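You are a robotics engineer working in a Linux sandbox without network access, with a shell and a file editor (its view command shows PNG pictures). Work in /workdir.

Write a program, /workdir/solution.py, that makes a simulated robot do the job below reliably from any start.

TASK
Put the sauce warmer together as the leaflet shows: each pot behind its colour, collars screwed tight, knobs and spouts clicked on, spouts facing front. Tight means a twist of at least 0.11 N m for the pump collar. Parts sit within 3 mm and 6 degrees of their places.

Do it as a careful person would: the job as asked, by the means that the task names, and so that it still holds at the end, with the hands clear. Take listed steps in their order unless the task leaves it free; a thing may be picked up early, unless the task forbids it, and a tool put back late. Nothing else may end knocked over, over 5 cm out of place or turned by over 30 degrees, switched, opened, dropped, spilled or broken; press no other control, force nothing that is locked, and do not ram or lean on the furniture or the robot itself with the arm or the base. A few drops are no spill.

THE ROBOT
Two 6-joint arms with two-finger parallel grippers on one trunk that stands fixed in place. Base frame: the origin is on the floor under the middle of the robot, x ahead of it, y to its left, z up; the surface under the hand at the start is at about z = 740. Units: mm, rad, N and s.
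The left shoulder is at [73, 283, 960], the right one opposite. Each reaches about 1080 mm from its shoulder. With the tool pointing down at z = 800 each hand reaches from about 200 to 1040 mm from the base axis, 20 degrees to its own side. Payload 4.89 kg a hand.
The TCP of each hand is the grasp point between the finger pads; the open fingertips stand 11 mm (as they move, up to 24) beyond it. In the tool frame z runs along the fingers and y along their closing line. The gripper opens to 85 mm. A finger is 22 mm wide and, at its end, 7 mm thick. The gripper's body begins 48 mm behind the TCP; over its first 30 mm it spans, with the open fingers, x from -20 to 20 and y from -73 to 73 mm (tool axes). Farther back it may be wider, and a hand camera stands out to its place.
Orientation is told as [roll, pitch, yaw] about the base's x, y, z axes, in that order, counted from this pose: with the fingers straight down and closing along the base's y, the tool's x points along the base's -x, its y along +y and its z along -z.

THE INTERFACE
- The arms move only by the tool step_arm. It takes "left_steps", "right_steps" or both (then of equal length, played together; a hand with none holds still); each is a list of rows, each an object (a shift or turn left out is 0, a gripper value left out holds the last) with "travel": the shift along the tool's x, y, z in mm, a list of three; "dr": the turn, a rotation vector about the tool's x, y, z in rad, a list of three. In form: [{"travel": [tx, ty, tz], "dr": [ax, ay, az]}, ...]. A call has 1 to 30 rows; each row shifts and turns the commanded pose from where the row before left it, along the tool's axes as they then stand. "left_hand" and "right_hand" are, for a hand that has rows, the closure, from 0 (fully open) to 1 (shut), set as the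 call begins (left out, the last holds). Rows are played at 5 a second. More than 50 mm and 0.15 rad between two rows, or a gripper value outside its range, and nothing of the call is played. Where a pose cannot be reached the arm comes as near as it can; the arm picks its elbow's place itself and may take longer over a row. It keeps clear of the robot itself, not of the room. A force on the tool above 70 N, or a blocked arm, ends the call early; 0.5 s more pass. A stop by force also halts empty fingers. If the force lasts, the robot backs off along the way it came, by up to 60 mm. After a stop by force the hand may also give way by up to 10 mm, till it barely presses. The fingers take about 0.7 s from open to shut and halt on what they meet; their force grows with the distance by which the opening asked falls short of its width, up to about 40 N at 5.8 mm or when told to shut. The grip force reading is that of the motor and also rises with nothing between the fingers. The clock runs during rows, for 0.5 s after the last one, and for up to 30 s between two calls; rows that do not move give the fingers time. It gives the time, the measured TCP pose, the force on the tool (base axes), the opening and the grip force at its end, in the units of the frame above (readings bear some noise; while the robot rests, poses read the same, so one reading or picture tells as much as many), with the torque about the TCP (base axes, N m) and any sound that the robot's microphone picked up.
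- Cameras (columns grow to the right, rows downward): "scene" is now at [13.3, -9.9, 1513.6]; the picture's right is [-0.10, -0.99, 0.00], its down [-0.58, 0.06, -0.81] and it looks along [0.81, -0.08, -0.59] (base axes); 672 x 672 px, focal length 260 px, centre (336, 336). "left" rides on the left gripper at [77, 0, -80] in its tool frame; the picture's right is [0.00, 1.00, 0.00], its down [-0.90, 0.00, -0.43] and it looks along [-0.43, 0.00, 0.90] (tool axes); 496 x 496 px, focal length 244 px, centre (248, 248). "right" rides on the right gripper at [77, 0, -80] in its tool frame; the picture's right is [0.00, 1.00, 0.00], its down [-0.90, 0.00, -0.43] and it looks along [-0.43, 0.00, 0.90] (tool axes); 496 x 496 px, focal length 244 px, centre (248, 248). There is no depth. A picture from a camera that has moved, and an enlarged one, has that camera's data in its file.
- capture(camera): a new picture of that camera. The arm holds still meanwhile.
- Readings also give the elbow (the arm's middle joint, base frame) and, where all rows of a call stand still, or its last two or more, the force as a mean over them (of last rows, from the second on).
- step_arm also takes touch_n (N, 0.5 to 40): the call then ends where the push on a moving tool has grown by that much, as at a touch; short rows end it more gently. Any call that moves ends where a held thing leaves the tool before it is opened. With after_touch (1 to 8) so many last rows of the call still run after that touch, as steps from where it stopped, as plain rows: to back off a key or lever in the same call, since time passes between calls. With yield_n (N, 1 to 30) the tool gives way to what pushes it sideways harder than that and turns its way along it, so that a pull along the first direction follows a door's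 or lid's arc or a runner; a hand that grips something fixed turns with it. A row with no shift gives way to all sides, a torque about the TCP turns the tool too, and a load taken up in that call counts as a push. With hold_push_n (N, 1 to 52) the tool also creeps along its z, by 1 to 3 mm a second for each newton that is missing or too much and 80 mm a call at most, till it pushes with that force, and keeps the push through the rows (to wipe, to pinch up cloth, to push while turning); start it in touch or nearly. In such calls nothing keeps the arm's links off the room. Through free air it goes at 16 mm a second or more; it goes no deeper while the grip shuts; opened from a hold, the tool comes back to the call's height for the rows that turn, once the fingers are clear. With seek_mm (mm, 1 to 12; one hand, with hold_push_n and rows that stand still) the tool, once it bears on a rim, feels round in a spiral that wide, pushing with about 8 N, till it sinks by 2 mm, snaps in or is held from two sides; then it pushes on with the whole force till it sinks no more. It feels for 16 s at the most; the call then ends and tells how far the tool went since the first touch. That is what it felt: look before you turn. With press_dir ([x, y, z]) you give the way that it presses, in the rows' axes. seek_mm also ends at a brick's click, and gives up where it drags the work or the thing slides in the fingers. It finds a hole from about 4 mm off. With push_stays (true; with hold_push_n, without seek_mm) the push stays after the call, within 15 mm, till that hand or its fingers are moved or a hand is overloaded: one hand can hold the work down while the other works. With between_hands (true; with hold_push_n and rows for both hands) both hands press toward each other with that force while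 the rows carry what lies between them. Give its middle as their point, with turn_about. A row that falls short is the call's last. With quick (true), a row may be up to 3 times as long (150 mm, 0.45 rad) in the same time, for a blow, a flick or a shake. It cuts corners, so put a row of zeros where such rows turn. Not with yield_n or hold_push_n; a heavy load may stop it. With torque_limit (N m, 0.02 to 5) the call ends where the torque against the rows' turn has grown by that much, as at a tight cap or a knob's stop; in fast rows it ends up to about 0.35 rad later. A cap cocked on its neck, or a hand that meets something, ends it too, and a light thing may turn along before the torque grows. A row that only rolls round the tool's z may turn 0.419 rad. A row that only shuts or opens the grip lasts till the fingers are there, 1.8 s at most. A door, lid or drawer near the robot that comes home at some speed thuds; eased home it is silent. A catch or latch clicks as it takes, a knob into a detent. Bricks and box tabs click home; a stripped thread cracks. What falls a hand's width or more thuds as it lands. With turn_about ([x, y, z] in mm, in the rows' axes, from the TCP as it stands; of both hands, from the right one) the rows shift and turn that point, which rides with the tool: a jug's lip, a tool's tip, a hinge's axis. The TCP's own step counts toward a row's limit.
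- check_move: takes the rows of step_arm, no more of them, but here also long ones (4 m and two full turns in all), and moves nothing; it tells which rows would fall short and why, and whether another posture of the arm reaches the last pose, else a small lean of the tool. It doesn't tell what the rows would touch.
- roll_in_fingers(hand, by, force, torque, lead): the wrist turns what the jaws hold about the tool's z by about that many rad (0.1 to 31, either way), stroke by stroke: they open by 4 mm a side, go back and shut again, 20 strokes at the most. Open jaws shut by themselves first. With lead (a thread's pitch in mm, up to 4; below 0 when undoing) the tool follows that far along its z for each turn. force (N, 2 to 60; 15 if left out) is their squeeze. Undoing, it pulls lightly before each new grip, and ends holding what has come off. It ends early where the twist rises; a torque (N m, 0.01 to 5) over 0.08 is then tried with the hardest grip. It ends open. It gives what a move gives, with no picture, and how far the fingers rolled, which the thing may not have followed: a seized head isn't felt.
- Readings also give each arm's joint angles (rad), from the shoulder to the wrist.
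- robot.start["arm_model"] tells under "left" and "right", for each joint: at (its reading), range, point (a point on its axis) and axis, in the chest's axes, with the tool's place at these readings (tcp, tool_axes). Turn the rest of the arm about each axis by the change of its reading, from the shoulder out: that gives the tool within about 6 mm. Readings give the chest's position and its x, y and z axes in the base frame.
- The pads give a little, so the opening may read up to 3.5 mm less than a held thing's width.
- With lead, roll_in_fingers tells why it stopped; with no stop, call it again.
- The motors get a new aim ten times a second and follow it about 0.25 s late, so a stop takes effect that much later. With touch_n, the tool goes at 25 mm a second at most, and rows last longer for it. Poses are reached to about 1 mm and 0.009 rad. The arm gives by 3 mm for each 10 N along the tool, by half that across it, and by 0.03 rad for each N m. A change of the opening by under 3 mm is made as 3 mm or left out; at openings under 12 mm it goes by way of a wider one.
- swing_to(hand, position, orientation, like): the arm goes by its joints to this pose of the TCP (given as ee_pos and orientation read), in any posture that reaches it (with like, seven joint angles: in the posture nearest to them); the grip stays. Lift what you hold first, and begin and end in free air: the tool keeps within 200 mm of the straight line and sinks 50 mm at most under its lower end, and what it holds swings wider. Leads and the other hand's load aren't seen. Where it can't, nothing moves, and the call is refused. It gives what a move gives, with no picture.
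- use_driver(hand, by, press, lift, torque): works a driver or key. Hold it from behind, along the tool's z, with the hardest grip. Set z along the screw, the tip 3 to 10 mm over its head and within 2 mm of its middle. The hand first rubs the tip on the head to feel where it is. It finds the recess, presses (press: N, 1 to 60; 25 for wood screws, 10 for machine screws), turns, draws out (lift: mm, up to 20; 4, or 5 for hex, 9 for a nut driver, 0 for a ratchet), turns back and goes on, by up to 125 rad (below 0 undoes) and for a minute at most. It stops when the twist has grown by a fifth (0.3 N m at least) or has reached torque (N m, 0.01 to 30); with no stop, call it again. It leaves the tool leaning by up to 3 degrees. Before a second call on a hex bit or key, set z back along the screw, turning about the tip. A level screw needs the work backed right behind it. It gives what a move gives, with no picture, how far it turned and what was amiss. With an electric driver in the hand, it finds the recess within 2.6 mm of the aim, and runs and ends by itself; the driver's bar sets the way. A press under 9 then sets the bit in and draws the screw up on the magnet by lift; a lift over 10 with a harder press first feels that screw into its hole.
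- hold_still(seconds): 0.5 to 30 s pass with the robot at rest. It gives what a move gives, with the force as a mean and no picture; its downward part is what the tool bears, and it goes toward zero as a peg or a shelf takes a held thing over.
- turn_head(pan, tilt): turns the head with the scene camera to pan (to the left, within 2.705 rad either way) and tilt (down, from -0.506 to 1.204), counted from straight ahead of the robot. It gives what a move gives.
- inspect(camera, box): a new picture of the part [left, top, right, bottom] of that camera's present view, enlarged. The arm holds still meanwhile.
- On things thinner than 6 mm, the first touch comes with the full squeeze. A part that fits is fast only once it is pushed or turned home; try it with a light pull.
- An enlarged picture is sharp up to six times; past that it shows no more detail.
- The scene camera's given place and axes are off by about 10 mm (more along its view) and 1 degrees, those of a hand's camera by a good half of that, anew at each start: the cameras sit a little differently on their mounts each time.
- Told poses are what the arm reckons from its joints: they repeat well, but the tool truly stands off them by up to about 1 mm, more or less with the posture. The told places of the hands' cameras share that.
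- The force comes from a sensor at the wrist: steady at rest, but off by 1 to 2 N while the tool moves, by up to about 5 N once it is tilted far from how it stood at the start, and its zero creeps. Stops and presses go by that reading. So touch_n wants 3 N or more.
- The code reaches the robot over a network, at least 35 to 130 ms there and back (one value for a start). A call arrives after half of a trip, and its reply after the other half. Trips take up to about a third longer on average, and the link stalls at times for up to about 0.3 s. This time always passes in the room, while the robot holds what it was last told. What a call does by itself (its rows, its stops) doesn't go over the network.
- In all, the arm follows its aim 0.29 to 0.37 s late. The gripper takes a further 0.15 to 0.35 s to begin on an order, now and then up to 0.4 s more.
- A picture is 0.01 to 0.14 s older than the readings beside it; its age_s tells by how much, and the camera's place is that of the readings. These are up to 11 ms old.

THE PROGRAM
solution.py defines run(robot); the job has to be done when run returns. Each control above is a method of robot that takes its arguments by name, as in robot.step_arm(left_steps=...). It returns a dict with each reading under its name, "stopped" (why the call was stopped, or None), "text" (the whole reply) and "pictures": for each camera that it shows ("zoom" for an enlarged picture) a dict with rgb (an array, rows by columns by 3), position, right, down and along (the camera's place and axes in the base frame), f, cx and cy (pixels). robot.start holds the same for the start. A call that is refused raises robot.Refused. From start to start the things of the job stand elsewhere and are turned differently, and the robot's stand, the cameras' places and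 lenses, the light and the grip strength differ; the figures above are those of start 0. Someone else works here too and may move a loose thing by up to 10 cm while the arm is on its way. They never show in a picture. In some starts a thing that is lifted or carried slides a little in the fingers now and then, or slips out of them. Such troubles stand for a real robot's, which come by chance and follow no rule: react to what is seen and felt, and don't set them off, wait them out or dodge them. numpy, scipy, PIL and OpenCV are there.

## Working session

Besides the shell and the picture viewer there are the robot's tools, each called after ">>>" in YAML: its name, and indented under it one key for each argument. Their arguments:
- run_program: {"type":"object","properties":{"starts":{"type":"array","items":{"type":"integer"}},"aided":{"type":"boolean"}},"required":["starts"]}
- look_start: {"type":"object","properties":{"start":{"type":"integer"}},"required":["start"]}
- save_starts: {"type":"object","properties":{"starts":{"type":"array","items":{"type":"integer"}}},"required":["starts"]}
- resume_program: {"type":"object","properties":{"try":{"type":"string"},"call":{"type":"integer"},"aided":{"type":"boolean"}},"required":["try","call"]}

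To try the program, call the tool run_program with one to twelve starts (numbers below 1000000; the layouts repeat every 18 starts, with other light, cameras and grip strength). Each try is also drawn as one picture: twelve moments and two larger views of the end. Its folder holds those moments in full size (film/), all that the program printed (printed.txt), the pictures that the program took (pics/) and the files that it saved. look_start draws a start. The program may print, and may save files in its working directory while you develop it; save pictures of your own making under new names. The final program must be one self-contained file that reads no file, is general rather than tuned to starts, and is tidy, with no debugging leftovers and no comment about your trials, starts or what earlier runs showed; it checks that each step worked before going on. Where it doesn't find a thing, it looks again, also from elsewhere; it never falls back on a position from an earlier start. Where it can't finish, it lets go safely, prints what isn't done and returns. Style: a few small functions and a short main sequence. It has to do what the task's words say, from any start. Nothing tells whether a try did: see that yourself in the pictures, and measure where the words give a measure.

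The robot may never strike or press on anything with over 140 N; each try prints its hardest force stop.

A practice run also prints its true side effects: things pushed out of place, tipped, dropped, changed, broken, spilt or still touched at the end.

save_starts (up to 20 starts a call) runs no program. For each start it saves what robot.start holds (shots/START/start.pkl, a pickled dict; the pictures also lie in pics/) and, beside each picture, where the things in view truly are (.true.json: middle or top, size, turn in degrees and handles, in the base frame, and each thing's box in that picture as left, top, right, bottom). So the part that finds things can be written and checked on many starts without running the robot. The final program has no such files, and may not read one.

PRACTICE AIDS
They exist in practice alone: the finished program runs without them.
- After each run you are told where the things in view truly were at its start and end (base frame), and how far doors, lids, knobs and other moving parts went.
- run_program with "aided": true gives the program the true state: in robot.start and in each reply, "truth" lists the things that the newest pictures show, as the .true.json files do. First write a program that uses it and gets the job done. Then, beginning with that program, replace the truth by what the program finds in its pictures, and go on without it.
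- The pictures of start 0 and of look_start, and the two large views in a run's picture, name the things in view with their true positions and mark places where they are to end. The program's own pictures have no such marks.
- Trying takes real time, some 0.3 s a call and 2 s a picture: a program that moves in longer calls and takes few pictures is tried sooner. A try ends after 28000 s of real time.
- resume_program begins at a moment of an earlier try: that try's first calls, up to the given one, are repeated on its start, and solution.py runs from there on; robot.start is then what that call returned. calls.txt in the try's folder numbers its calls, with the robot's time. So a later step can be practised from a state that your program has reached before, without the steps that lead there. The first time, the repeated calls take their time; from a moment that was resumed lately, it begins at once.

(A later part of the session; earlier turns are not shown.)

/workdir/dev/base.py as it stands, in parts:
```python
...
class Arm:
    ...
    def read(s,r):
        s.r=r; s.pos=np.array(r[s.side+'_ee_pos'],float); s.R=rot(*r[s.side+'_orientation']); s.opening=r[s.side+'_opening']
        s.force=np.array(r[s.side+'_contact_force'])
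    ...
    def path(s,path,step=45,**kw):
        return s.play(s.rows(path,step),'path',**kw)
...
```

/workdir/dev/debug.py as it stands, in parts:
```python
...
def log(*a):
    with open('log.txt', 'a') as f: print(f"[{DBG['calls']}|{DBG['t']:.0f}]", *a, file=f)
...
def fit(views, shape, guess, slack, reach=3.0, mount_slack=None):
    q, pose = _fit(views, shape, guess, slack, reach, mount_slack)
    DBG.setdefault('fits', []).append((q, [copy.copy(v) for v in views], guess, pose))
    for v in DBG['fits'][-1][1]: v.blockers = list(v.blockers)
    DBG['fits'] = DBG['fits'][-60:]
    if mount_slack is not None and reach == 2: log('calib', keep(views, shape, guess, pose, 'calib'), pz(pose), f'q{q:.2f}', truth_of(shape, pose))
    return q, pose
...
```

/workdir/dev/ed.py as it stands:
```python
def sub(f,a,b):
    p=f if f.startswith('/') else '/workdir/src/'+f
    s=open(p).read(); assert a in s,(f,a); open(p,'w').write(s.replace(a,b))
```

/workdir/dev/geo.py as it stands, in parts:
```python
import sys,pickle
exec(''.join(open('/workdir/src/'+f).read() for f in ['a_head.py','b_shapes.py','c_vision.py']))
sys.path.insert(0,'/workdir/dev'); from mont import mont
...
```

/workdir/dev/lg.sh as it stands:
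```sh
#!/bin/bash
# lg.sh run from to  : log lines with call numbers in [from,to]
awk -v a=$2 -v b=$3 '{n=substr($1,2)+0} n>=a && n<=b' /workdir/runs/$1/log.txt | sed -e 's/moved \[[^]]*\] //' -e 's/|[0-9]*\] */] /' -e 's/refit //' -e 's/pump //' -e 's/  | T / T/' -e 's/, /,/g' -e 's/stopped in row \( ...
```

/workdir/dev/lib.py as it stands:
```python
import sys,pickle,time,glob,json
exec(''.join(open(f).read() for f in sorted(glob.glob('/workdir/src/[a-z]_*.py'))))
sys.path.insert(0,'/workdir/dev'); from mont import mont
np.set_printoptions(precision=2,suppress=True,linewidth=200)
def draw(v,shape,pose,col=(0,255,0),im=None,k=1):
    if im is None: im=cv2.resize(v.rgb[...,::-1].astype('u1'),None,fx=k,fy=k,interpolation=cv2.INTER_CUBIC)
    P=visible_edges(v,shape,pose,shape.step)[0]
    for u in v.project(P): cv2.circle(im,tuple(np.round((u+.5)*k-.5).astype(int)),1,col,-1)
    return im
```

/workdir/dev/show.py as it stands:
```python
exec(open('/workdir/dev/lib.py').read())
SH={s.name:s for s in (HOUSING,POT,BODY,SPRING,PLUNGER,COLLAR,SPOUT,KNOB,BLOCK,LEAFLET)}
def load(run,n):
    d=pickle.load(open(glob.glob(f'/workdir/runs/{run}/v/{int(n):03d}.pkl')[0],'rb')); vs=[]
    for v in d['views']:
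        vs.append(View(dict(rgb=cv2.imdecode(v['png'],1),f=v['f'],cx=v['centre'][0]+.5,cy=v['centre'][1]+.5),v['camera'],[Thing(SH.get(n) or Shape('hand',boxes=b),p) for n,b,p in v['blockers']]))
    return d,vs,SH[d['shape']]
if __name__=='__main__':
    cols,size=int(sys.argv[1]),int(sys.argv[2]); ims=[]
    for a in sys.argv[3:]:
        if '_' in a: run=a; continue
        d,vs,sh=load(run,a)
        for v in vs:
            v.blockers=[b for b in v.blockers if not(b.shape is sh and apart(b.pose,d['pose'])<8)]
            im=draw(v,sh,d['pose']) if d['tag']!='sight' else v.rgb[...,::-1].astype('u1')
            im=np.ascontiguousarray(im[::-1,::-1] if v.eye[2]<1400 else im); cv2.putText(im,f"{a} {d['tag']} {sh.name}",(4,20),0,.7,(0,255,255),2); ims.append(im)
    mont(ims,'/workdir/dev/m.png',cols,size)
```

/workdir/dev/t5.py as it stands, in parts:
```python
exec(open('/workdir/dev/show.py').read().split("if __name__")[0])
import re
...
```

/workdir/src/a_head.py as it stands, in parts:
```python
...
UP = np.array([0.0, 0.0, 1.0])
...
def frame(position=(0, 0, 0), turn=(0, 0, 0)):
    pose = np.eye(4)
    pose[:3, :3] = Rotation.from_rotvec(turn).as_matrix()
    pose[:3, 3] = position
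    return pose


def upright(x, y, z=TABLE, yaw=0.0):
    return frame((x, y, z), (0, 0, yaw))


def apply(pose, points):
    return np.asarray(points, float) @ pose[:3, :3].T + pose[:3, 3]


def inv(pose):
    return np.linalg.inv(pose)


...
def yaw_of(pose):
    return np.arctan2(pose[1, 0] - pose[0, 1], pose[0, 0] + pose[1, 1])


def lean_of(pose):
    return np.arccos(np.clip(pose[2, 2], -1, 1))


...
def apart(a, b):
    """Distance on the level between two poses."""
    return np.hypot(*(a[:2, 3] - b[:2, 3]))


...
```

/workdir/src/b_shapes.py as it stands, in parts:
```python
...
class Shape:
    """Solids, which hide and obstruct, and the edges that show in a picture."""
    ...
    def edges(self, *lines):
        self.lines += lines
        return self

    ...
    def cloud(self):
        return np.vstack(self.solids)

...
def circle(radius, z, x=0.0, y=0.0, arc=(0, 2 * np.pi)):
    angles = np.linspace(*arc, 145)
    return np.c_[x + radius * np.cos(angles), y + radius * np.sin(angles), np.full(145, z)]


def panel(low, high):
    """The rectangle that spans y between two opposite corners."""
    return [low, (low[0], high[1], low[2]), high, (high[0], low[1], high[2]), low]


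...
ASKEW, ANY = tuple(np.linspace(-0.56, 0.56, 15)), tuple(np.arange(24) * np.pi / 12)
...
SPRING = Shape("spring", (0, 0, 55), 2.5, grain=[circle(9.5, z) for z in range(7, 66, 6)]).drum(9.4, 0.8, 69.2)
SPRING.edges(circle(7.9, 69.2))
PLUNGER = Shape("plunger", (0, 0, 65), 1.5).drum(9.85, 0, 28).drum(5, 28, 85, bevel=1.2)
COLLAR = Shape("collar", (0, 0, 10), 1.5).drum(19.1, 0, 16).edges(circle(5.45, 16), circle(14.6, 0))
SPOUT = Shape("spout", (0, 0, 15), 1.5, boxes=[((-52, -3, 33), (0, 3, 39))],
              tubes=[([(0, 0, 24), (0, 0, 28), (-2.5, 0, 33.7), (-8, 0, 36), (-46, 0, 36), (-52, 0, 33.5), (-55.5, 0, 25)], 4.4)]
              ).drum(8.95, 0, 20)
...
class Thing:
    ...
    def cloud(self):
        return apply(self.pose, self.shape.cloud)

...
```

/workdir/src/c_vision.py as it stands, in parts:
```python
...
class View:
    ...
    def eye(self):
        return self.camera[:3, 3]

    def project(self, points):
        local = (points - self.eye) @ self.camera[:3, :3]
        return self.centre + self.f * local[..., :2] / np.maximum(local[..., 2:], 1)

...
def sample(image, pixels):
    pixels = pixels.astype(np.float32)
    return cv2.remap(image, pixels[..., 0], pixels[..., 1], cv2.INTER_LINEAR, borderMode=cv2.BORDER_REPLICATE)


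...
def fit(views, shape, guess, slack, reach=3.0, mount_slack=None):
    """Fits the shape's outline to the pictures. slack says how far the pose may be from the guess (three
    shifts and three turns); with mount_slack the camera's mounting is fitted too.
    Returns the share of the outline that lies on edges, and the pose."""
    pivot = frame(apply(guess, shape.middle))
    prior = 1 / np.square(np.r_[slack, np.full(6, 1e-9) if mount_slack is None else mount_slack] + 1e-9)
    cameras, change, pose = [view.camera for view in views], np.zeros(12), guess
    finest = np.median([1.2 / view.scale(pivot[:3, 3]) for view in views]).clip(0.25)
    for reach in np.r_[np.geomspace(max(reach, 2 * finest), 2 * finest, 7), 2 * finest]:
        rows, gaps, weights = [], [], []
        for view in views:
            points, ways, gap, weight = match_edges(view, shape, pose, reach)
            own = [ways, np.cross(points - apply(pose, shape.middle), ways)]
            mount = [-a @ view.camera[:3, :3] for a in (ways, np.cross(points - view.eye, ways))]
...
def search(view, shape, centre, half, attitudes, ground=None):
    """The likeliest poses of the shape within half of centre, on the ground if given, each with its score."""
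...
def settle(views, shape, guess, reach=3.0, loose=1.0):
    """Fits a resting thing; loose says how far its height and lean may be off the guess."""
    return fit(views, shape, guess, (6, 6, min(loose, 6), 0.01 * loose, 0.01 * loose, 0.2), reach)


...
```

View /workdir/dev/m.png

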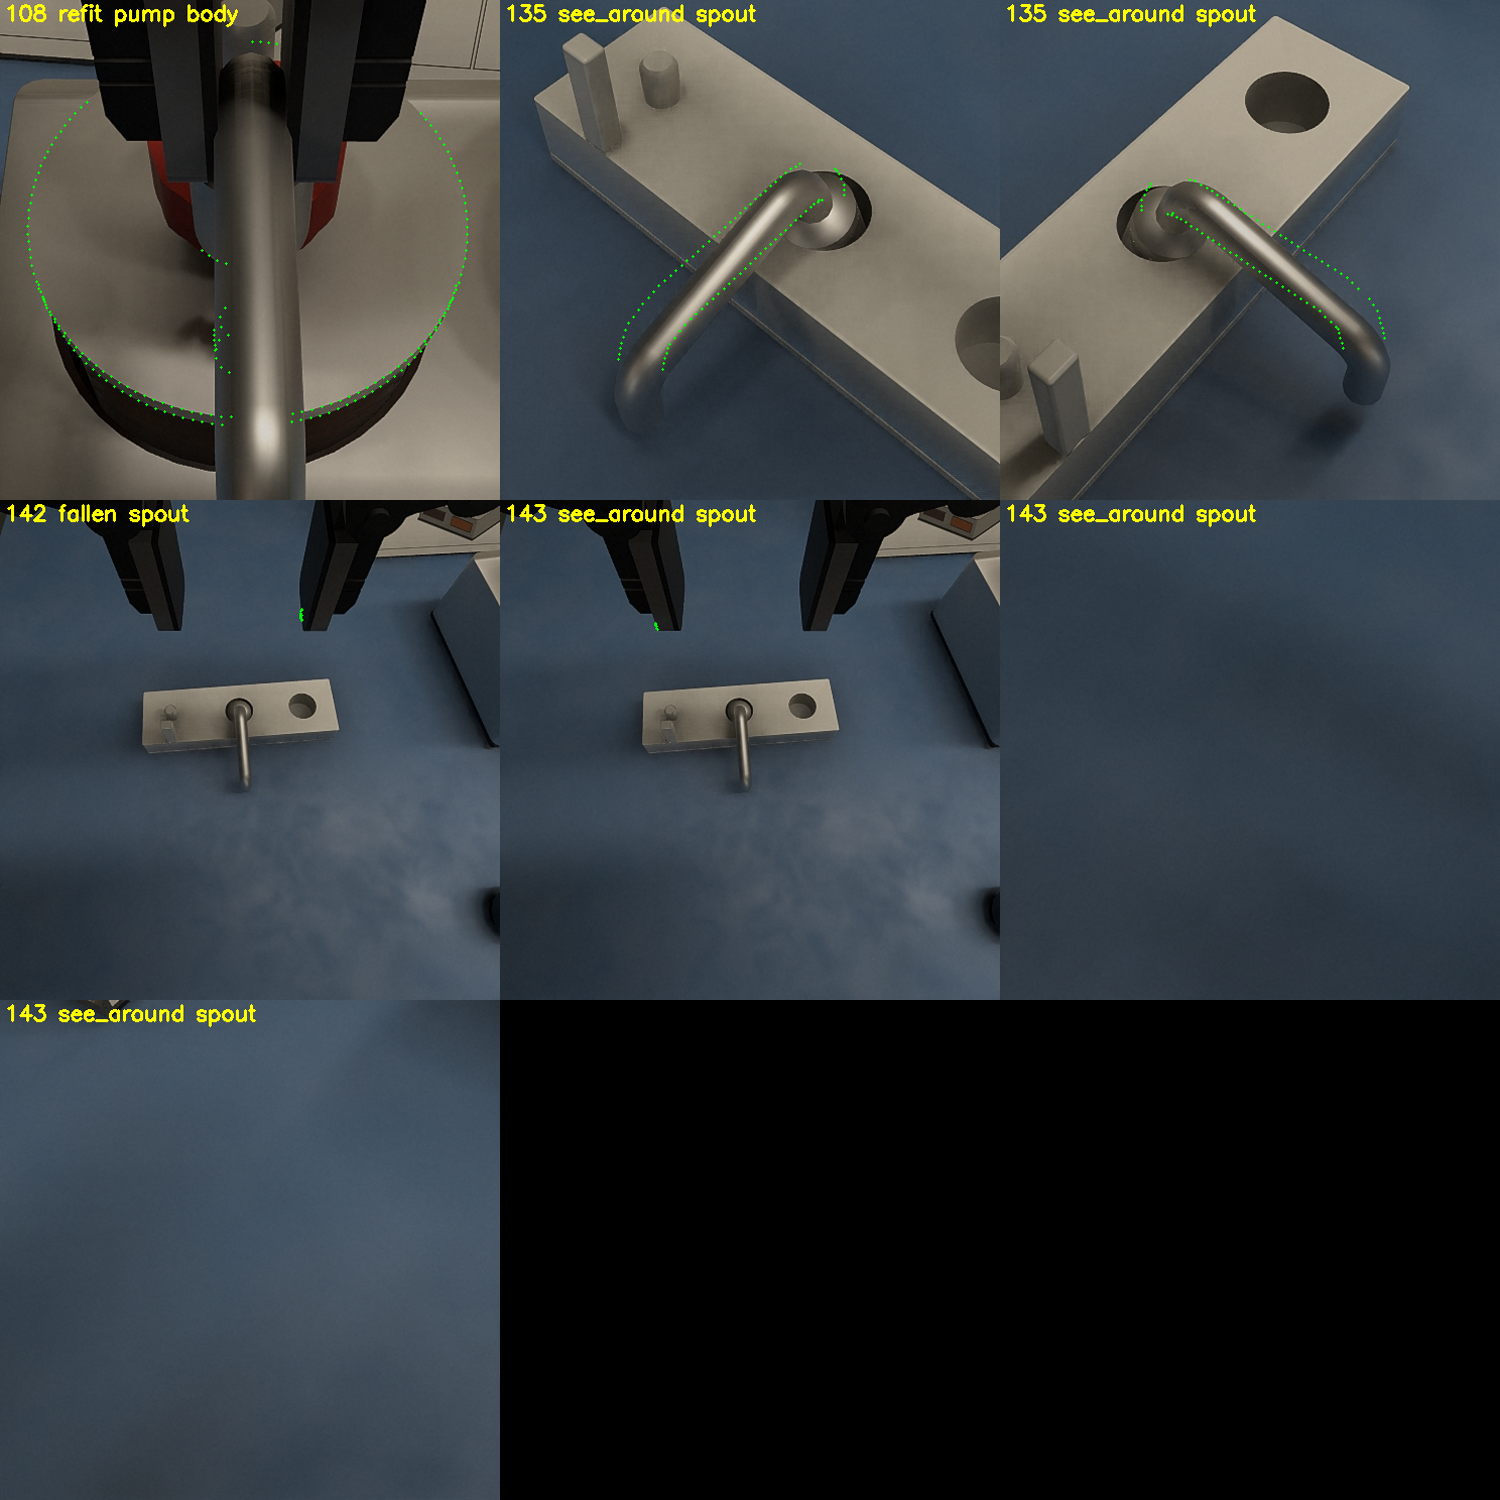

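```bash
cd /workdir; dev/lg.sh 016_start17 141 300 170 | grep -v 'TRUTH\| \. [lr] \|collar\|knob\|spout\|plunger\|block\|housing\|back_off\|review\|take_stock' ; head -3 runs/016_start5/calls.txt; sed -n 383,386p runs/016_start5/calls.txt | cut -c1-200; ls runs/016_start5 | head -30 | tr '\n' ' '
```

```text
[141] body 43 (852.2,88.8,758.0 y-4.5 l0.1) q0.90 Td(0.3,-0.2,0.0) y-4 l0
[141] orient (852.2,88.8,758.0 y-4.5 l0.1) turned 0 support 38 of 46
[141] body 44 (852.2,88.8,758.0 y-4.5 l0.1) q0.90 Td(0.3,-0.2,0.0) y-4 l0
[141] > install spring left
[141] > pick_up left cost 0.4 tilt 0.00 world 0.00 w19 at [-0.  0. 52.] yaw 0.00 spin -0.26 (838.6,387.0,740.2 y0.0 l0.0)
[144] spring 45 (838.1,387.1,740.2 y0.0 l0.0) q0.47 Td(-123.9,299.1,-0.2) y-122 l0
[144] !!! TROUBLE the spring is not where it was
[152] spring 49 (961.3,87.3,740.2 y0.0 l0.0) q0.75 Td(-0.7,-0.7,-0.2) y-122 l0
[162] > hunt 
[162] spot_fallen spring 58 3s 0.69(839.3,336.3,766.6 y125.6 l23.1) 0.65(841.0,388.7,766.4 y-169.3 l21.4) 0.47(951.0,282.1,743.9 y145.6 l25.7) Td(-134.3,255.4,23.5) y-122
[166] see_around spring 59 (951.2,282.1,744.1 y145.6 l25.8) q0.97 Td(-22.2,203.9,0.2) y-122 l0
[166] > install spring left
[166] > pick_up left cost 0.4 tilt 0.00 world -0.16 w19 at [-0.  0. 52.] yaw 1.27 spin 1.05 (951.2,282.1,744.1 y145.6 l25.8)
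[170] spring 60 (954.5,275.8,744.1 y143.7 l25.8) q0.17 Td(-18.6,198.1,0.2) y-122 l0
[170] !!! TROUBLE the spring is not where it was
[178] spring 64 (961.3,87.4,740.2 y0.0 l0.0) q0.80 Td(-0.7,-0.6,-0.2) y-122 l0
[188] > hunt 
[188] spot_fallen spring 73 5s 0.77(870.6,203.7,866.2 y112.9 l31.1) 0.59(840.6,334.3,775.5 y-101.3 l2.5) 0.54(866.1,215.4,860.6 y133.5 l26.2) Td(-99.5,131.6,120.8) y-122 
[192] see_around spring 74 (840.5,333.9,785.6 y-101.3 l2.7) q0.69 Td(-122.0,244.3,45.2) y-122 l0
[192] > install spring left
[192] > pick_up left cost 0.1 tilt 0.00 world 0.00 w19 at [-0. -0. 52.] yaw -0.20 spin -1.83 (840.5,333.9,785.6 y-101.3 l2.7)
[195] spring 75 (833.8,337.1,785.7 y-101.7 l2.7) q0.23 Td(-128.7,247.6,45.2) y-122 l0
[195] !!! TROUBLE the spring is not where it was
[203] spring 79 (961.3,87.4,740.2 y0.0 l0.0) q0.80 Td(-0.7,-0.6,-0.2) y-122 l0
[213] > hunt 
[213] spot_fallen spring 88 4s 0.71(840.6,384.9,767.2 y-168.4 l21.9) 0.68(839.5,388.0,767.1 y-146.8 l22.0) 0.66(839.8,335.9,766.3 y147.8 l21.4) Td(-133.8,293.4,24.3) y-12
[217] see_around spring 89 (863.6,209.9,880.7 y135.4 l47.7) q0.78 Td(-116.9,139.5,129.0) y-122 l0
[217] > install spring left
[217] > pick_up left cost 3.6 tilt 0.30 world 0.30 w19 at [-6.  3. 60.] yaw -0.48 spin 0.00 (961.3,87.4,740.2 y0.0 l0.0)
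[220] spring 90 (962.0,87.5,739.9 y0.2 l0.1) q0.73 Td(-0.0,-0.5,-0.5) y-122 l0
[222] spring 91 (972.0,83.9,739.9 y0.2 l0.1) q0.63 Td(10.0,-4.0,-0.5) y-122 l0
[226] > set_down 
[228] see_held spring 92 (934.1,354.6,775.0 y30.0 l0.7) q0.81 Td(11.6,1.6,-5.4) y-92 l1
[236] see_around spring 93 (928.9,354.4,740.3 y30.0 l3.0) q0.28 Td(8.7,1.3,-0.2) y-94 l0
[238] > hunt 
[238] spot_fallen spring 94 4s 0.79(950.6,352.4,743.1 y-169.6 l23.2) 0.71(946.1,348.8,741.8 y168.8 l20.5) 0.69(951.8,349.4,742.9 y148.1 l24.0) Td(15.0,-0.8,-0.1) y-94 l0
[242] see_around spring 95 (922.4,354.0,740.2 y78.7 l0.8) q0.60 Td(0.1,0.7,-0.2) y-94 l0
[242] > pick_up left cost 1.1 tilt 0.07 world 0.90 w19 at [ 2.  0. 27.] yaw -0.76 spin 0.00 (863.6,209.9,880.7 y135.4 l47.7)
[245] spring 96 (876.9,222.3,880.7 y137.4 l47.7) q0.48 Td(-64.3,-113.7,129.0) y-94 l0
[245] !!! TROUBLE the spring is not where it was
[253] spring 100 (921.9,354.1,740.1 y78.7 l0.0) q0.92 Td(-0.1,1.1,-0.3) y-94 l0
[263] > hunt 
[263] spot_fallen spring 109 4s 0.60(924.7,354.6,739.2 y146.2 l0.2) 0.56(936.9,362.2,743.0 y-146.6 l23.2) 0.50(716.7,272.0,739.1 y-168.8 l1.6) Td(2.6,1.7,-1.2) y-94 l0
[267] see_around spring 110 (854.8,88.6,880.2 y132.5 l49.9) q0.76 Td(-83.2,-243.4,127.5) y-94 l0
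[267] > install spring left
[267] > pick_up left cost 0.2 tilt 0.12 world 0.12 w19 at [-0.  0. 54.] yaw 0.06 spin 1.05 (921.9,354.1,740.1 y78.7 l0.0)
[270] spring 111 (922.4,353.9,739.9 y78.7 l0.1) q0.69 Td(0.4,0.9,-0.5) y-94 l0
[272] spring 112 (922.8,353.6,739.6 y78.7 l0.2) q0.81 Td(0.7,0.7,-0.8) y-94 l0
[278] see_held spring 113 (873.0,206.2,914.5 y56.5 l7.7) q0.80 Td(5.6,-1.7,-1.2) y-117 l0
[279] body 114 (862.7,208.9,758.0 y-4.3 l0.1) q0.95 Td(0.8,-0.1,-0.0) y-4 l0
[284] > install spring right
[284] > pick_up left cost 1.1 tilt 0.03 world 0.90 w19 at [ 3. -0. 27.] yaw -0.92 spin 0.00 (854.8,88.6,880.2 y132.5 l49.9)
[287] spring 115 (852.7,90.7,880.1 y133.2 l49.8) q0.69 Td(-26.6,-97.5,105.5) y-150 l0
[289] spring 116 (847.5,95.5,880.1 y132.6 l49.8) q0.60 Td(-31.5,-92.5,105.4) y-150 l0
[292] !!! TROUBLE the fingers do not hold the spring
1 1.1 s turn_head
2 1.1 s capture
3 5.3 s step_arm
383 766.5 s step_arm
384 766.6 s inspect
385 768.6 s step_arm
386 773.0 s step_arm
calls.txt film film.png log.txt pics printed.txt solution.py state_113.pkl state_138.pkl state_156.pkl state_174.pkl state_194.pkl state_213.pkl state_298.pkl state_32.pkl state_384.pkl state_57.pkl state_79.pkl v 
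```

```bash
cd /workdir; python3 dev/show.py 3 560 016_start17 90 91 92 112 113 45
```

```text
(no output)
```

View /workdir/dev/m.png

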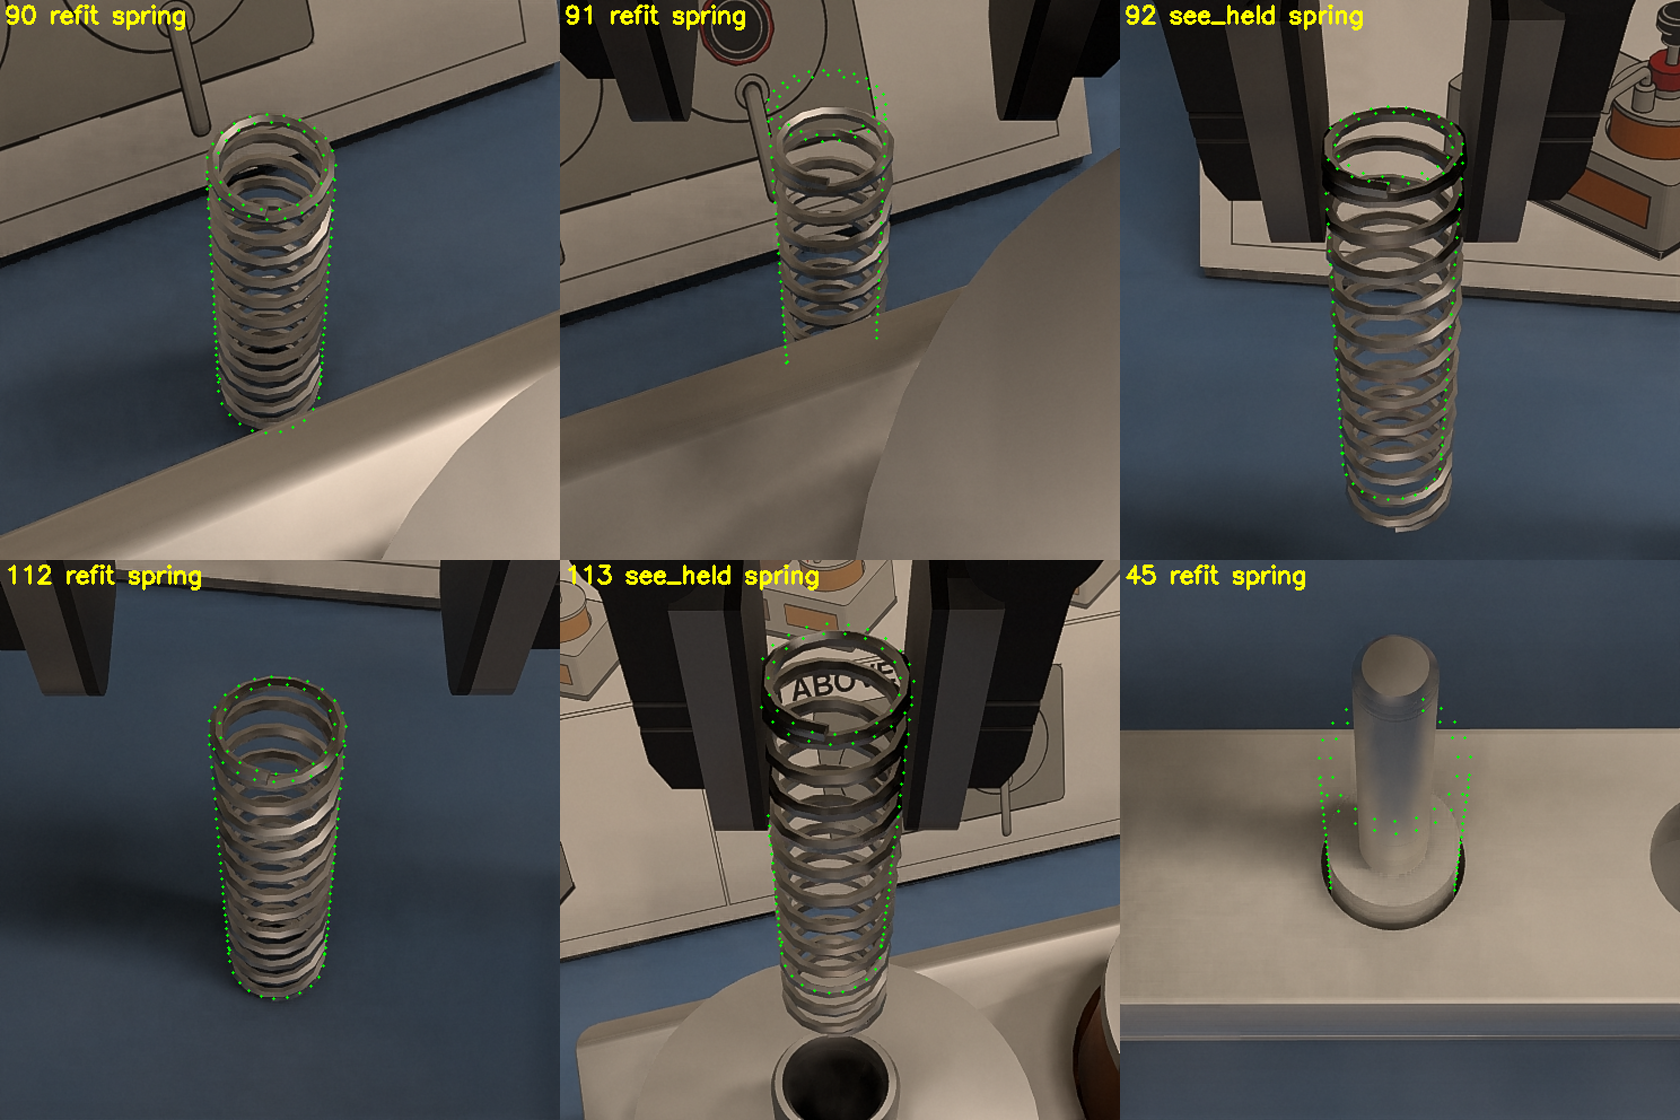

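```bash
cd /workdir; cat dev/lib.py; grep -h 'refit spring' runs/016_*/log.txt runs/015_*/log.txt | awk '{print}' | sed 's/moved \[[^]]*\]//' | grep 'd(-\?0\.[0-9],-\?0\.[0-9]' | wc -l; for r in runs/016_start{4,5,11}; do echo $r; grep -h 'refit spring\|see_held spring' $r/log.txt | sed 's/moved \[[^]]*\]//' | cut -c1-120; done
```

```text
import sys,pickle,time,glob,json
exec(''.join(open(f).read() for f in sorted(glob.glob('/workdir/src/[a-z]_*.py'))))
sys.path.insert(0,'/workdir/dev'); from mont import mont
np.set_printoptions(precision=2,suppress=True,linewidth=200)
def draw(v,shape,pose,col=(0,255,0),im=None,k=1):
    if im is None: im=cv2.resize(v.rgb[...,::-1].astype('u1'),None,fx=k,fy=k,interpolation=cv2.INTER_CUBIC)
    P=visible_edges(v,shape,pose,shape.step)[0]
    for u in v.project(P): cv2.circle(im,tuple(np.round((u+.5)*k-.5).astype(int)),1,col,-1)
    return im
21
runs/016_start4
[55|100]   refit spring 21 (909.9,-411.3,740.0 y-0.1 l0.1)  q0.69  | T d(0.9,0.7,-0.4) y-168 l0
[56|100]   refit spring 22 (934.6,145.6,739.7 y-0.0 l0.0)  q0.82  | T d(-1.4,0.6,-0.7) y-78 l0
[180|340]   refit spring 64 (935.9,145.8,739.6 y-0.1 l0.1)  q0.66  | T d(-0.1,0.8,-0.8) y-78 l0
[182|342]   refit spring 65 (936.6,145.1,739.5 y-0.1 l0.1)  q0.84  | T d(0.6,0.2,-0.9) y-78 l0
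[188|353]   see_held spring 66 (802.5,122.2,912.3 y3.0 l0.4)  q0.85  | T d(1.3,0.0,-2.1) y-75 l1
[198|375]   refit spring 68 (909.8,-412.0,739.9 y-0.1 l0.0)  q0.76  | T d(0.7,0.0,-0.5) y-168 l0
[200|376]   refit spring 69 (910.2,-412.1,739.8 y-0.1 l0.1)  q0.73  | T d(1.1,-0.1,-0.6) y-168 l0
[206|389]   see_held spring 70 (809.2,4.2,909.5 y32.9 l0.4)  q0.84  | T d(1.0,1.0,-3.9) y-135 l0
runs/016_start5
[142|274]   refit spring 43 (638.8,46.5,739.9 y-0.1 l0.1)  q0.83  | T d(-1.2,0.5,-0.5) y-52 l0
[144|276]   refit spring 44 (640.0,45.6,739.6 y0.1 l0.2)  q0.67  | T d(-0.1,-0.3,-0.8) y-52 l0
[150|286]   see_held spring 45 (815.0,133.3,913.7 y6.2 l0.7)  q0.92  | T d(0.4,0.5,-1.7) y-46 l0
[160|308]   refit spring 47 (780.1,-273.4,739.9 y-0.1 l0.0)  q0.80  | T d(0.1,0.6,-0.5) y-64 l0
[162|310]   refit spring 48 (780.7,-273.1,739.6 y-0.1 l0.1)  q0.81  | T d(0.6,0.9,-0.8) y-64 l0
[168|321]   see_held spring 49 (827.3,14.0,915.0 y6.3 l0.7)  q0.93  | T d(0.7,0.3,-0.4) y-58 l0
runs/016_start11
[140|288]   refit spring 43 (612.9,305.4,739.8 y0.0 l0.1)  q0.88  | T d(-0.2,0.4,-0.6) y173 l0
[142|290]   refit spring 44 (613.0,305.2,739.5 y0.0 l0.3)  q0.83  | T d(-0.1,0.3,-0.9) y173 l0
[148|302]   see_held spring 45 (825.0,160.5,915.8 y-4.1 l0.8)  q0.84  | T d(0.1,-0.0,-0.6) y169 l1
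[158|324]   refit spring 47 (800.1,-210.8,739.9 y-0.1 l0.1)  q0.66  | T d(-0.9,-0.8,-0.5) y138 l0
[160|326]   refit spring 48 (800.8,-210.3,739.6 y0.1 l0.2)  q0.68  | T d(-0.3,-0.3,-0.8) y138 l0
[166|338]   see_held spring 49 (846.7,43.6,913.4 y10.7 l0.8)  q0.91  | T d(1.0,-1.1,-2.0) y149 l1
```

```bash
cd /workdir; cat > dev/t7.py <<'EOF'
exec(open('/workdir/dev/show.py').read().split("if __name__")[0])
ims=[]
for run,n,yaw in (('016_start4',65,-78),('016_start4',69,-168),('016_start11',44,173),('016_start11',48,138),('016_start5',48,-64),('016_start17',112,-94)):
    d,vs,sh=load(run,n); v=vs[0]; p=d['pose']; P=upright(*p[:2,3],740,np.radians(yaw))
    e=apply(inv(P),v.eye); a0=np.arctan2(e[1],e[0])
    th=a0+np.linspace(-1.4,1.4,280); z=np.linspace(74,-4,780)
    T,Z=np.meshgrid(th,z); pts=np.stack([9.3*np.cos(T),9.3*np.sin(T),Z],-1)
    im=sample(v.rgb,v.project(apply(P,pts)))[...,::-1]; im=np.clip(im*1.5,0,255).astype('u1').copy()
    for zz in range(0,75,5): cv2.line(im,(0,int((74-zz)*10)),(14,int((74-zz)*10)),(0,255,0),1); cv2.putText(im,str(zz),(14,int((74-zz)*10)+4),0,.4,(0,255,0))
    for a in range(-360,361,30):
        x=int((np.radians(a)-th[0])*100)
        if 0<x<280: cv2.line(im,(x,0),(x,14),(0,255,255),1); cv2.putText(im,str(a),(x-12,26),0,.4,(0,255,255))
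    ims.append(im)
cv2.imwrite('/workdir/dev/m.png',np.hstack(ims))
EOF
python3 dev/t7.py
```

```text
(no output)
```

View /workdir/dev/m.png

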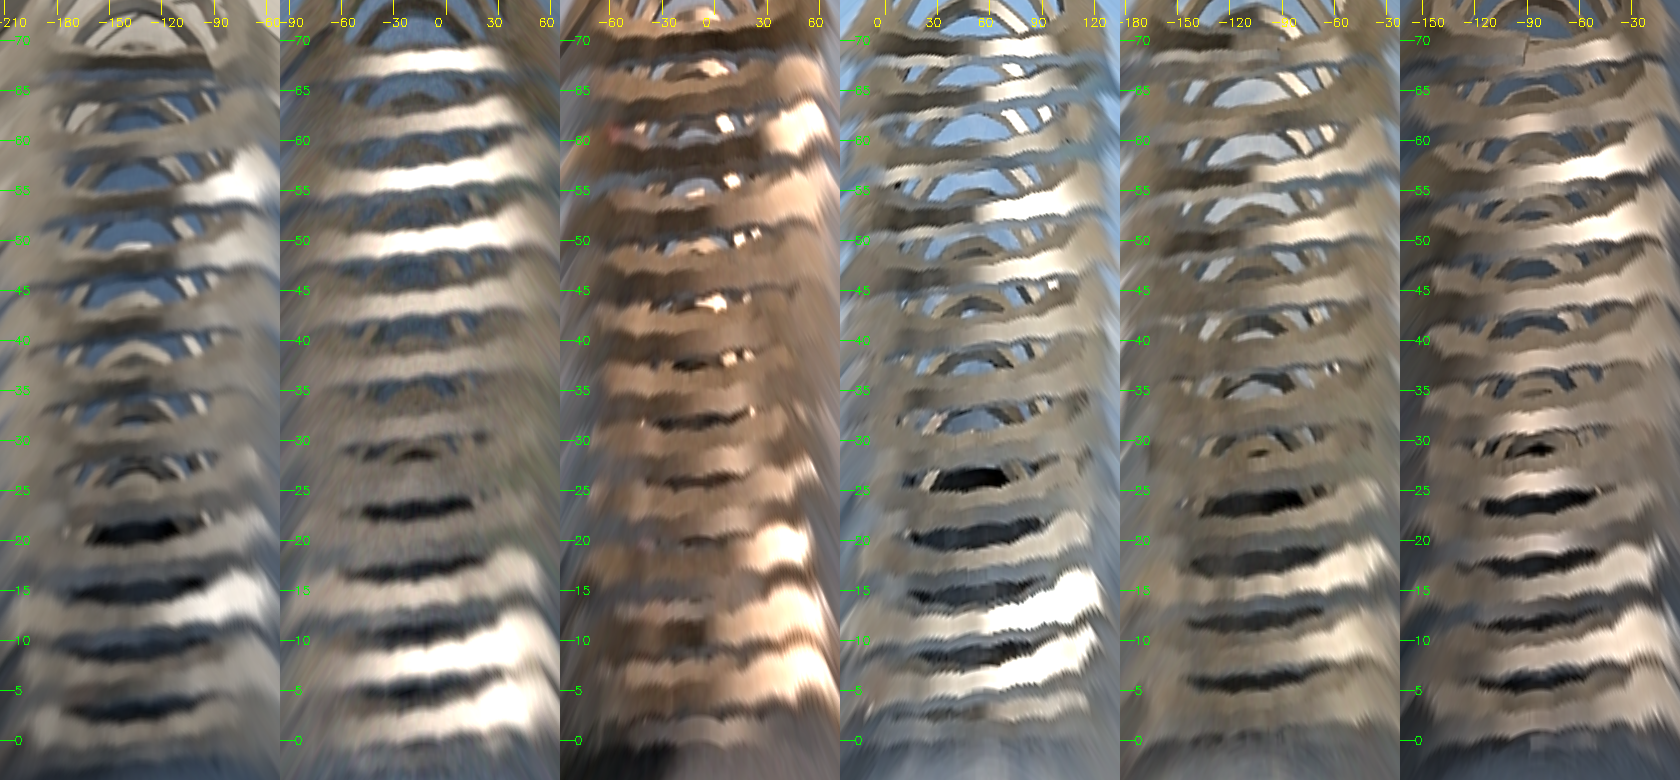

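```bash
cd /workdir; cat > dev/data.py <<'EOF'
exec(open('/workdir/dev/show.py').read().split("if __name__")[0])
import re
def cases(kind, name, runs='01[6-9]*', far=15):
    """(run, n, views, guess, pose, true centre, true yaw, true lean) from the logs."""
    for f in sorted(glob.glob(f'/workdir/runs/{runs}/log.txt')):
        run=f.split('/')[-2]
        for l in open(f):
            m=re.search(kind+' '+name+r' (\d+) .* q([\d.]+) +\| T d\(([-\d.]+),([-\d.]+),([-\d.]+)\) y([-\d]+) l([-\d.]+)',l)
            if not m: continue
            dd=np.array([float(m[i]) for i in (3,4,5)]); d,vs,sh=load(run,m[1])
            c=apply(d['pose'],(-25.5 if sh is SPOUT else 0,0,sh.cloud[:,2].max()/2))
            if (np.linalg.norm(dd)<far)==(far>0) or (far<0 and np.linalg.norm(dd)>-far): 
                if far<0 and np.linalg.norm(dd)<-far: continue
                yield run,int(m[1]),vs,d['guess'],d['pose'],c-dd,float(m[6]),float(m[7])
EOF
cat > dev/t8.py <<'EOF'
exec(open('/workdir/dev/data.py').read())
def helix(r=8.6):
    t=np.linspace(0,13,13*24+1); return np.c_[r*np.cos(2*np.pi*t),r*np.sin(2*np.pi*t),np.interp(t,(0,1,12,13),(.8,2.4,67.6,69.2))]
H=Shape('spring',(0,0,55),2.5,drums=[(0,0,8,0,66)],tubes=[(helix(),0.85)])
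def hfit(vs,g,slack,reach,n=6):
    r=[fit(vs,H,g@frame(turn=(0,0,a)),slack,reach) for a in np.arange(n)*2*np.pi/n]
    return max(r,key=first),sorted(round(q,2) for q,_ in r)
for kind,slack in (('see_held',(2,2,3,.04,.04,.5)),('refit',(6,6,1,.01,.01,.5))):
  for run,n,vs,g,p,c,y,l in cases(kind,'spring'):
    if vs[0].eye[2]>1400: continue
    t=time.time(); (q,ph),qs=hfit(vs,g,slack,2); t=time.time()-t
    q0,p0=fit(vs,SPRING,g,slack,3)
    (qw,pw),_=hfit(vs,p,slack,2)
    print(kind,run[4:],n,'guess',apply(g,(0,0,35))-c,f'cyl {q0:.2f}',apply(p0,(0,0,35))-c,f'helix {q:.2f}',apply(ph,(0,0,35))-c,f'l{np.degrees(lean_of(ph)):.1f}',qs[0],f'fromfit {qw:.2f} {np.linalg.norm(apply(pw,(0,0,35))-c):.1f} {t:.1f}s')
for run,n,vs,g,p,c,y,l in cases('refit','spring',far=-15):
    print('phantom',n,hfit(vs,p,(6,6,1,.01,.01,.5),2)[1],fit(vs,SPRING,p,(6,6,1,.01,.01,.5),2)[0])
EOF
sed -i 's/precision=2/precision=1/' dev/lib.py; python3 dev/t8.py
```

```text
see_held start11 45 guess [-0.2 -0.5 -0.2] cyl 0.87 [ 0.1  0.  -0.2] helix 0.81 [ 0.1 -0.1 -0.4] l0.4 0.72 fromfit 0.83 0.5 0.1s
see_held start11 49 guess [ 1.  -1.3 -0.7] cyl 0.90 [ 1.  -1.1 -1.6] helix 0.87 [ 1.1 -0.9 -0.9] l1.1 0.72 fromfit 0.88 2.9 0.1s
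see_held start17 92 guess [11.3  1.5  0.3] cyl 0.65 [11.   1.6  0.6] helix 0.60 [11.3  1.1  0.3] l0.4 0.55 fromfit 0.67 12.7 0.1s
see_held start17 113 guess [ 0.5 -0.7 -0.8] cyl 0.80 [ 1.  -0.5 -1.9] helix 0.87 [ 0.6 -0.5 -0.2] l0.6 0.69 fromfit 0.73 5.5 0.1s
see_held start17 139 guess [ 3.7  2.6 -0.1] cyl 0.77 [3.6 3.1 0.1] helix 0.80 [1.7 2.2 0.7] l1.6 0.57 fromfit 0.77 2.9 0.1s
see_held start4 66 guess [ 1.1 -0.2 -0.5] cyl 0.83 [ 1.3  0.  -1.7] helix 0.83 [ 0.9  0.4 -0.5] l0.1 0.61 fromfit 0.84 2.5 0.1s
see_held start4 70 guess [0.7 0.7 0.2] cyl 0.79 [ 1.1  1.1 -0. ] helix 0.80 [0.9 0.9 0.2] l0.8 0.62 fromfit 0.82 3.1 0.1s
see_held start5 45 guess [ 0.2  0.3 -0.3] cyl 0.92 [ 0.4  0.5 -1.3] helix 0.85 [ 0.5  0.3 -0.2] l0.5 0.7 fromfit 0.87 0.7 0.1s
see_held start5 49 guess [0.3 0.1 0.4] cyl 0.90 [ 0.7  0.3 -0. ] helix 0.86 [0.3 0.1 0.9] l0.7 0.72 fromfit 0.84 0.9 0.1s
refit start11 43 guess [-1.6 -1.1 -0. ] cyl 0.87 [-0.2  0.4 -0.2] helix 0.82 [-1.3  0.7 -0.1] l0.1 0.7 fromfit 0.87 0.5 0.2s
refit start11 44 guess [-0.2  0.4 -0.2] cyl 0.83 [-0.1  0.3 -0.5] helix 0.82 [-0.2  0.4 -0.2] l0.1 0.68 fromfit 0.81 0.7 0.2s
refit start11 47 guess [-1.5 -0.4 -0. ] cyl 0.67 [-1.  -0.8 -0.1] helix 0.79 [-0.9 -0.6 -0.1] l0.1 0.7 fromfit 0.84 1.2 0.2s
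refit start11 48 guess [-0.9 -0.8 -0.1] cyl 0.67 [-0.3 -0.3 -0.4] helix 0.78 [-0.1 -0.3 -0.4] l0.1 0.65 fromfit 0.79 0.6 0.2s
refit start17 90 guess [-0.7 -0.6  0.1] cyl 0.73 [ 0.  -0.5 -0.1] helix 0.81 [-0.4 -0.3  0.2] l0.1 0.71 fromfit 0.80 0.4 0.2s
refit start17 91 guess [-0.  -0.4 -0. ] cyl 0.85 [ 0.3 -0.1 -0.2] helix 0.75 [ 0.4 -0.1  0.2] l0.0 0.6 fromfit 0.57 10.5 0.2s
refit start17 111 guess [-0.1  1.1  0.1] cyl 0.66 [ 0.3  0.9 -0.1] helix 0.80 [0.4 0.8 0.1] l0.1 0.67 fromfit 0.83 1.1 0.2s
refit start17 112 guess [ 0.4  1.  -0. ] cyl 0.79 [ 0.7  0.7 -0.4] helix 0.82 [ 0.5  0.7 -0. ] l0.1 0.67 fromfit 0.81 1.0 0.2s
refit start17 137 guess [-1.4  0.3 -0. ] cyl 0.78 [ 0.6  1.1 -0.1] helix 0.77 [-0.4  0.9 -0.4] l0.2 0.64 fromfit 0.81 1.6 0.2s
refit start17 138 guess [ 0.6  1.1 -0.1] cyl 0.71 [ 1.5  1.2 -0.1] helix 0.79 [-0.1  0.8 -0.4] l0.1 0.56 fromfit 0.76 2.1 0.2s
refit start4 64 guess [-1.4  0.6 -0.3] cyl 0.66 [-0.1  0.8 -0.4] helix 0.75 [-0.3  0.9 -0.2] l0.1 0.69 fromfit 0.77 0.7 0.2s
refit start4 65 guess [-0.1  0.8 -0.4] cyl 0.85 [ 0.6  0.2 -0.5] helix 0.77 [ 0.3  0.4 -0.4] l0.1 0.61 fromfit 0.76 0.7 0.2s
refit start4 68 guess [ 0.9  0.7 -0. ] cyl 0.76 [ 0.7  0.  -0.1] helix 0.71 [ 0.1  0.  -0. ] l0.1 0.62 fromfit 0.72 0.2 0.2s
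refit start4 69 guess [ 0.7 -0.  -0. ] cyl 0.74 [ 1.2 -0.1 -0.1] helix 0.74 [-0.   0.  -0.1] l0.1 0.57 fromfit 0.69 1.0 0.2s
refit start5 43 guess [0.4 0.  0. ] cyl 0.74 [ 0.2 -0.4  0. ] helix 0.81 [-0.3 -0.1  0.1] l0.1 0.68 fromfit 0.81 1.2 0.2s
refit start5 44 guess [-1.2  0.5 -0.2] cyl 0.64 [-0.1 -0.3 -0.4] helix 0.80 [-0.4 -0.1 -0.3] l0.2 0.71 fromfit 0.84 0.7 0.2s
refit start5 47 guess [0.3 0.2 0. ] cyl 0.79 [ 0.1  0.6 -0.1] helix 0.78 [0.1 0.6 0.1] l0.1 0.66 fromfit 0.77 0.9 0.2s
refit start5 48 guess [ 0.   0.5 -0.1] cyl 0.83 [ 0.6  0.9 -0.4] helix 0.80 [0.2 0.8 0. ] l0.0 0.64 fromfit 0.81 0.9 0.2s
phantom 45 [0.35, 0.36, 0.36, 0.39, 0.41, 0.41] 0.4583333333333333
phantom 60 [0.07, 0.07, 0.08, 0.09, 0.09, 0.1] 0.17
phantom 75 [0.18, 0.18, 0.18, 0.19, 0.2, 0.22] 0.22330097087378642
phantom 96 [0.45, 0.46, 0.46, 0.46, 0.47, 0.48] 0.494949494949495
phantom 115 [0.49, 0.5, 0.52, 0.52, 0.53, 0.53] 0.7227722772277227
phantom 116 [0.45, 0.46, 0.47, 0.49, 0.49, 0.5] 0.5904761904761905
```

```bash
cd /workdir; cat > dev/e1.py <<'EOF'
import sys; sys.path.insert(0,'dev')
from ed import sub
B,C,D,E,F,G='b_shapes.py','c_vision.py','d_arm.py','e_plan.py','f_survey.py','g_work.py'
sub(B,'''SPRING.edges(circle(7.9, 69.2))
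''','''SPRING.edges(circle(7.9, 69.2))
COILS = Shape("coils", (0, 0, 55), 2.5, drums=[(0, 0, 8, 0, 66)], tubes=[(helix(8.6, (0, 1, 12, 13), (0.8, 2.4, 67.6, 69.2)), 0.85)])
''')
sub(B,'''def panel(low, high):''','''def helix(radius, turns, heights):
    at = np.arange(0, turns[-1], 1 / 24)
    return np.c_[radius * np.cos(2 * np.pi * at), radius * np.sin(2 * np.pi * at), np.interp(at, turns, heights)]


def panel(low, high):''')
sub(C,'''    pivot = frame(apply(guess, shape.middle))
''','''    if shape is SPRING:
        quality, pose = max((fit(views, COILS, guess @ frame(turn=yaw * UP), slack, reach) for yaw in ANY[::3]), key=first)
        return quality, pose @ frame(turn=-yaw_of(inv(guess) @ pose) * UP)
    pivot = frame(apply(guess, shape.middle))
''')
EOF
cp -r src dev/src_016; python3 dev/e1.py
cat > dev/t8.py <<'EOF'
exec(open('/workdir/dev/data.py').read())
import re
for run in ('016_start4','016_start5','016_start11','016_start17','015_start17','015_start4','015_start5','015_start11'):
    L=open(f'/workdir/runs/{run}/log.txt').read(); ns=eval(re.search(r'sights (\[.*\])',L)[1])
    st=pickle.load(open(sorted(glob.glob(f'/workdir/runs/{run}/state_*.pkl'),key=lambda f:int(f.split('_')[-1][:-4]))[0],'rb'))
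    things=[Thing(SH[t[0]],t[1]) for t in st['things'] if t[0]!='spring']
    out=[]
    for n in ns:
        d,vs,sh=load(run,n); v=vs[0]; v.blockers=things; c=d['guess'][:3,3]
        for score,pose in search(v,SPRING,c,170,[np.eye(4)])[:4]:
            q,p=settle([v],SPRING,pose,loose=0); out.append((score*q,p,score,q))
    out.sort(key=first,reverse=True); k=[]
    for o in out:
        if all(apart(o[1],x[1])>15 for x in k): k.append(o)
    print(run,*[f'{s:.2f}={a:.2f}*{q:.2f}{p[:2,3].round()}' for s,p,a,q in k[:4]])
EOF
python3 dev/t8.py
```

```text
016_start4 0.64=0.67*0.95[ 910. -412.] 0.41=0.52*0.80[ 893. -403.] 0.40=0.51*0.78[ 925. -419.] 0.35=0.40*0.87[933. 145.]
016_start5 0.64=0.72*0.88[641.  46.] 0.45=0.52*0.86[ 778. -273.] 0.34=0.40*0.83[ 754. -264.] 0.33=0.49*0.67[622.  45.]
016_start11 0.65=0.73*0.89[612. 304.] 0.54=0.59*0.91[ 801. -211.] 0.42=0.55*0.76[627. 311.] 0.35=0.41*0.86[ 779. -204.]
016_start17 0.30=0.39*0.78[1049.  286.] 0.29=0.33*0.88[1018.  -78.] 0.27=0.32*0.85[963.  88.] 0.22=0.40*0.56[ 734. -204.]
015_start17 0.33=0.39*0.83[1048.  286.] 0.29=0.33*0.88[1018.  -78.] 0.25=0.31*0.81[965.  88.] 0.23=0.39*0.59[ 734. -205.]
015_start4 0.65=0.68*0.95[ 911. -412.] 0.44=0.55*0.80[ 895. -405.] 0.39=0.50*0.79[ 927. -420.] 0.38=0.44*0.87[937. 146.]
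015_start5 0.62=0.71*0.87[642.  46.] 0.46=0.52*0.87[ 781. -274.] 0.34=0.40*0.84[ 755. -264.] 0.33=0.48*0.69[659.  48.]
015_start11 0.65=0.73*0.89[612. 304.] 0.51=0.58*0.87[ 799. -210.] 0.45=0.57*0.78[627. 311.] 0.38=0.51*0.75[ 815. -215.]
```

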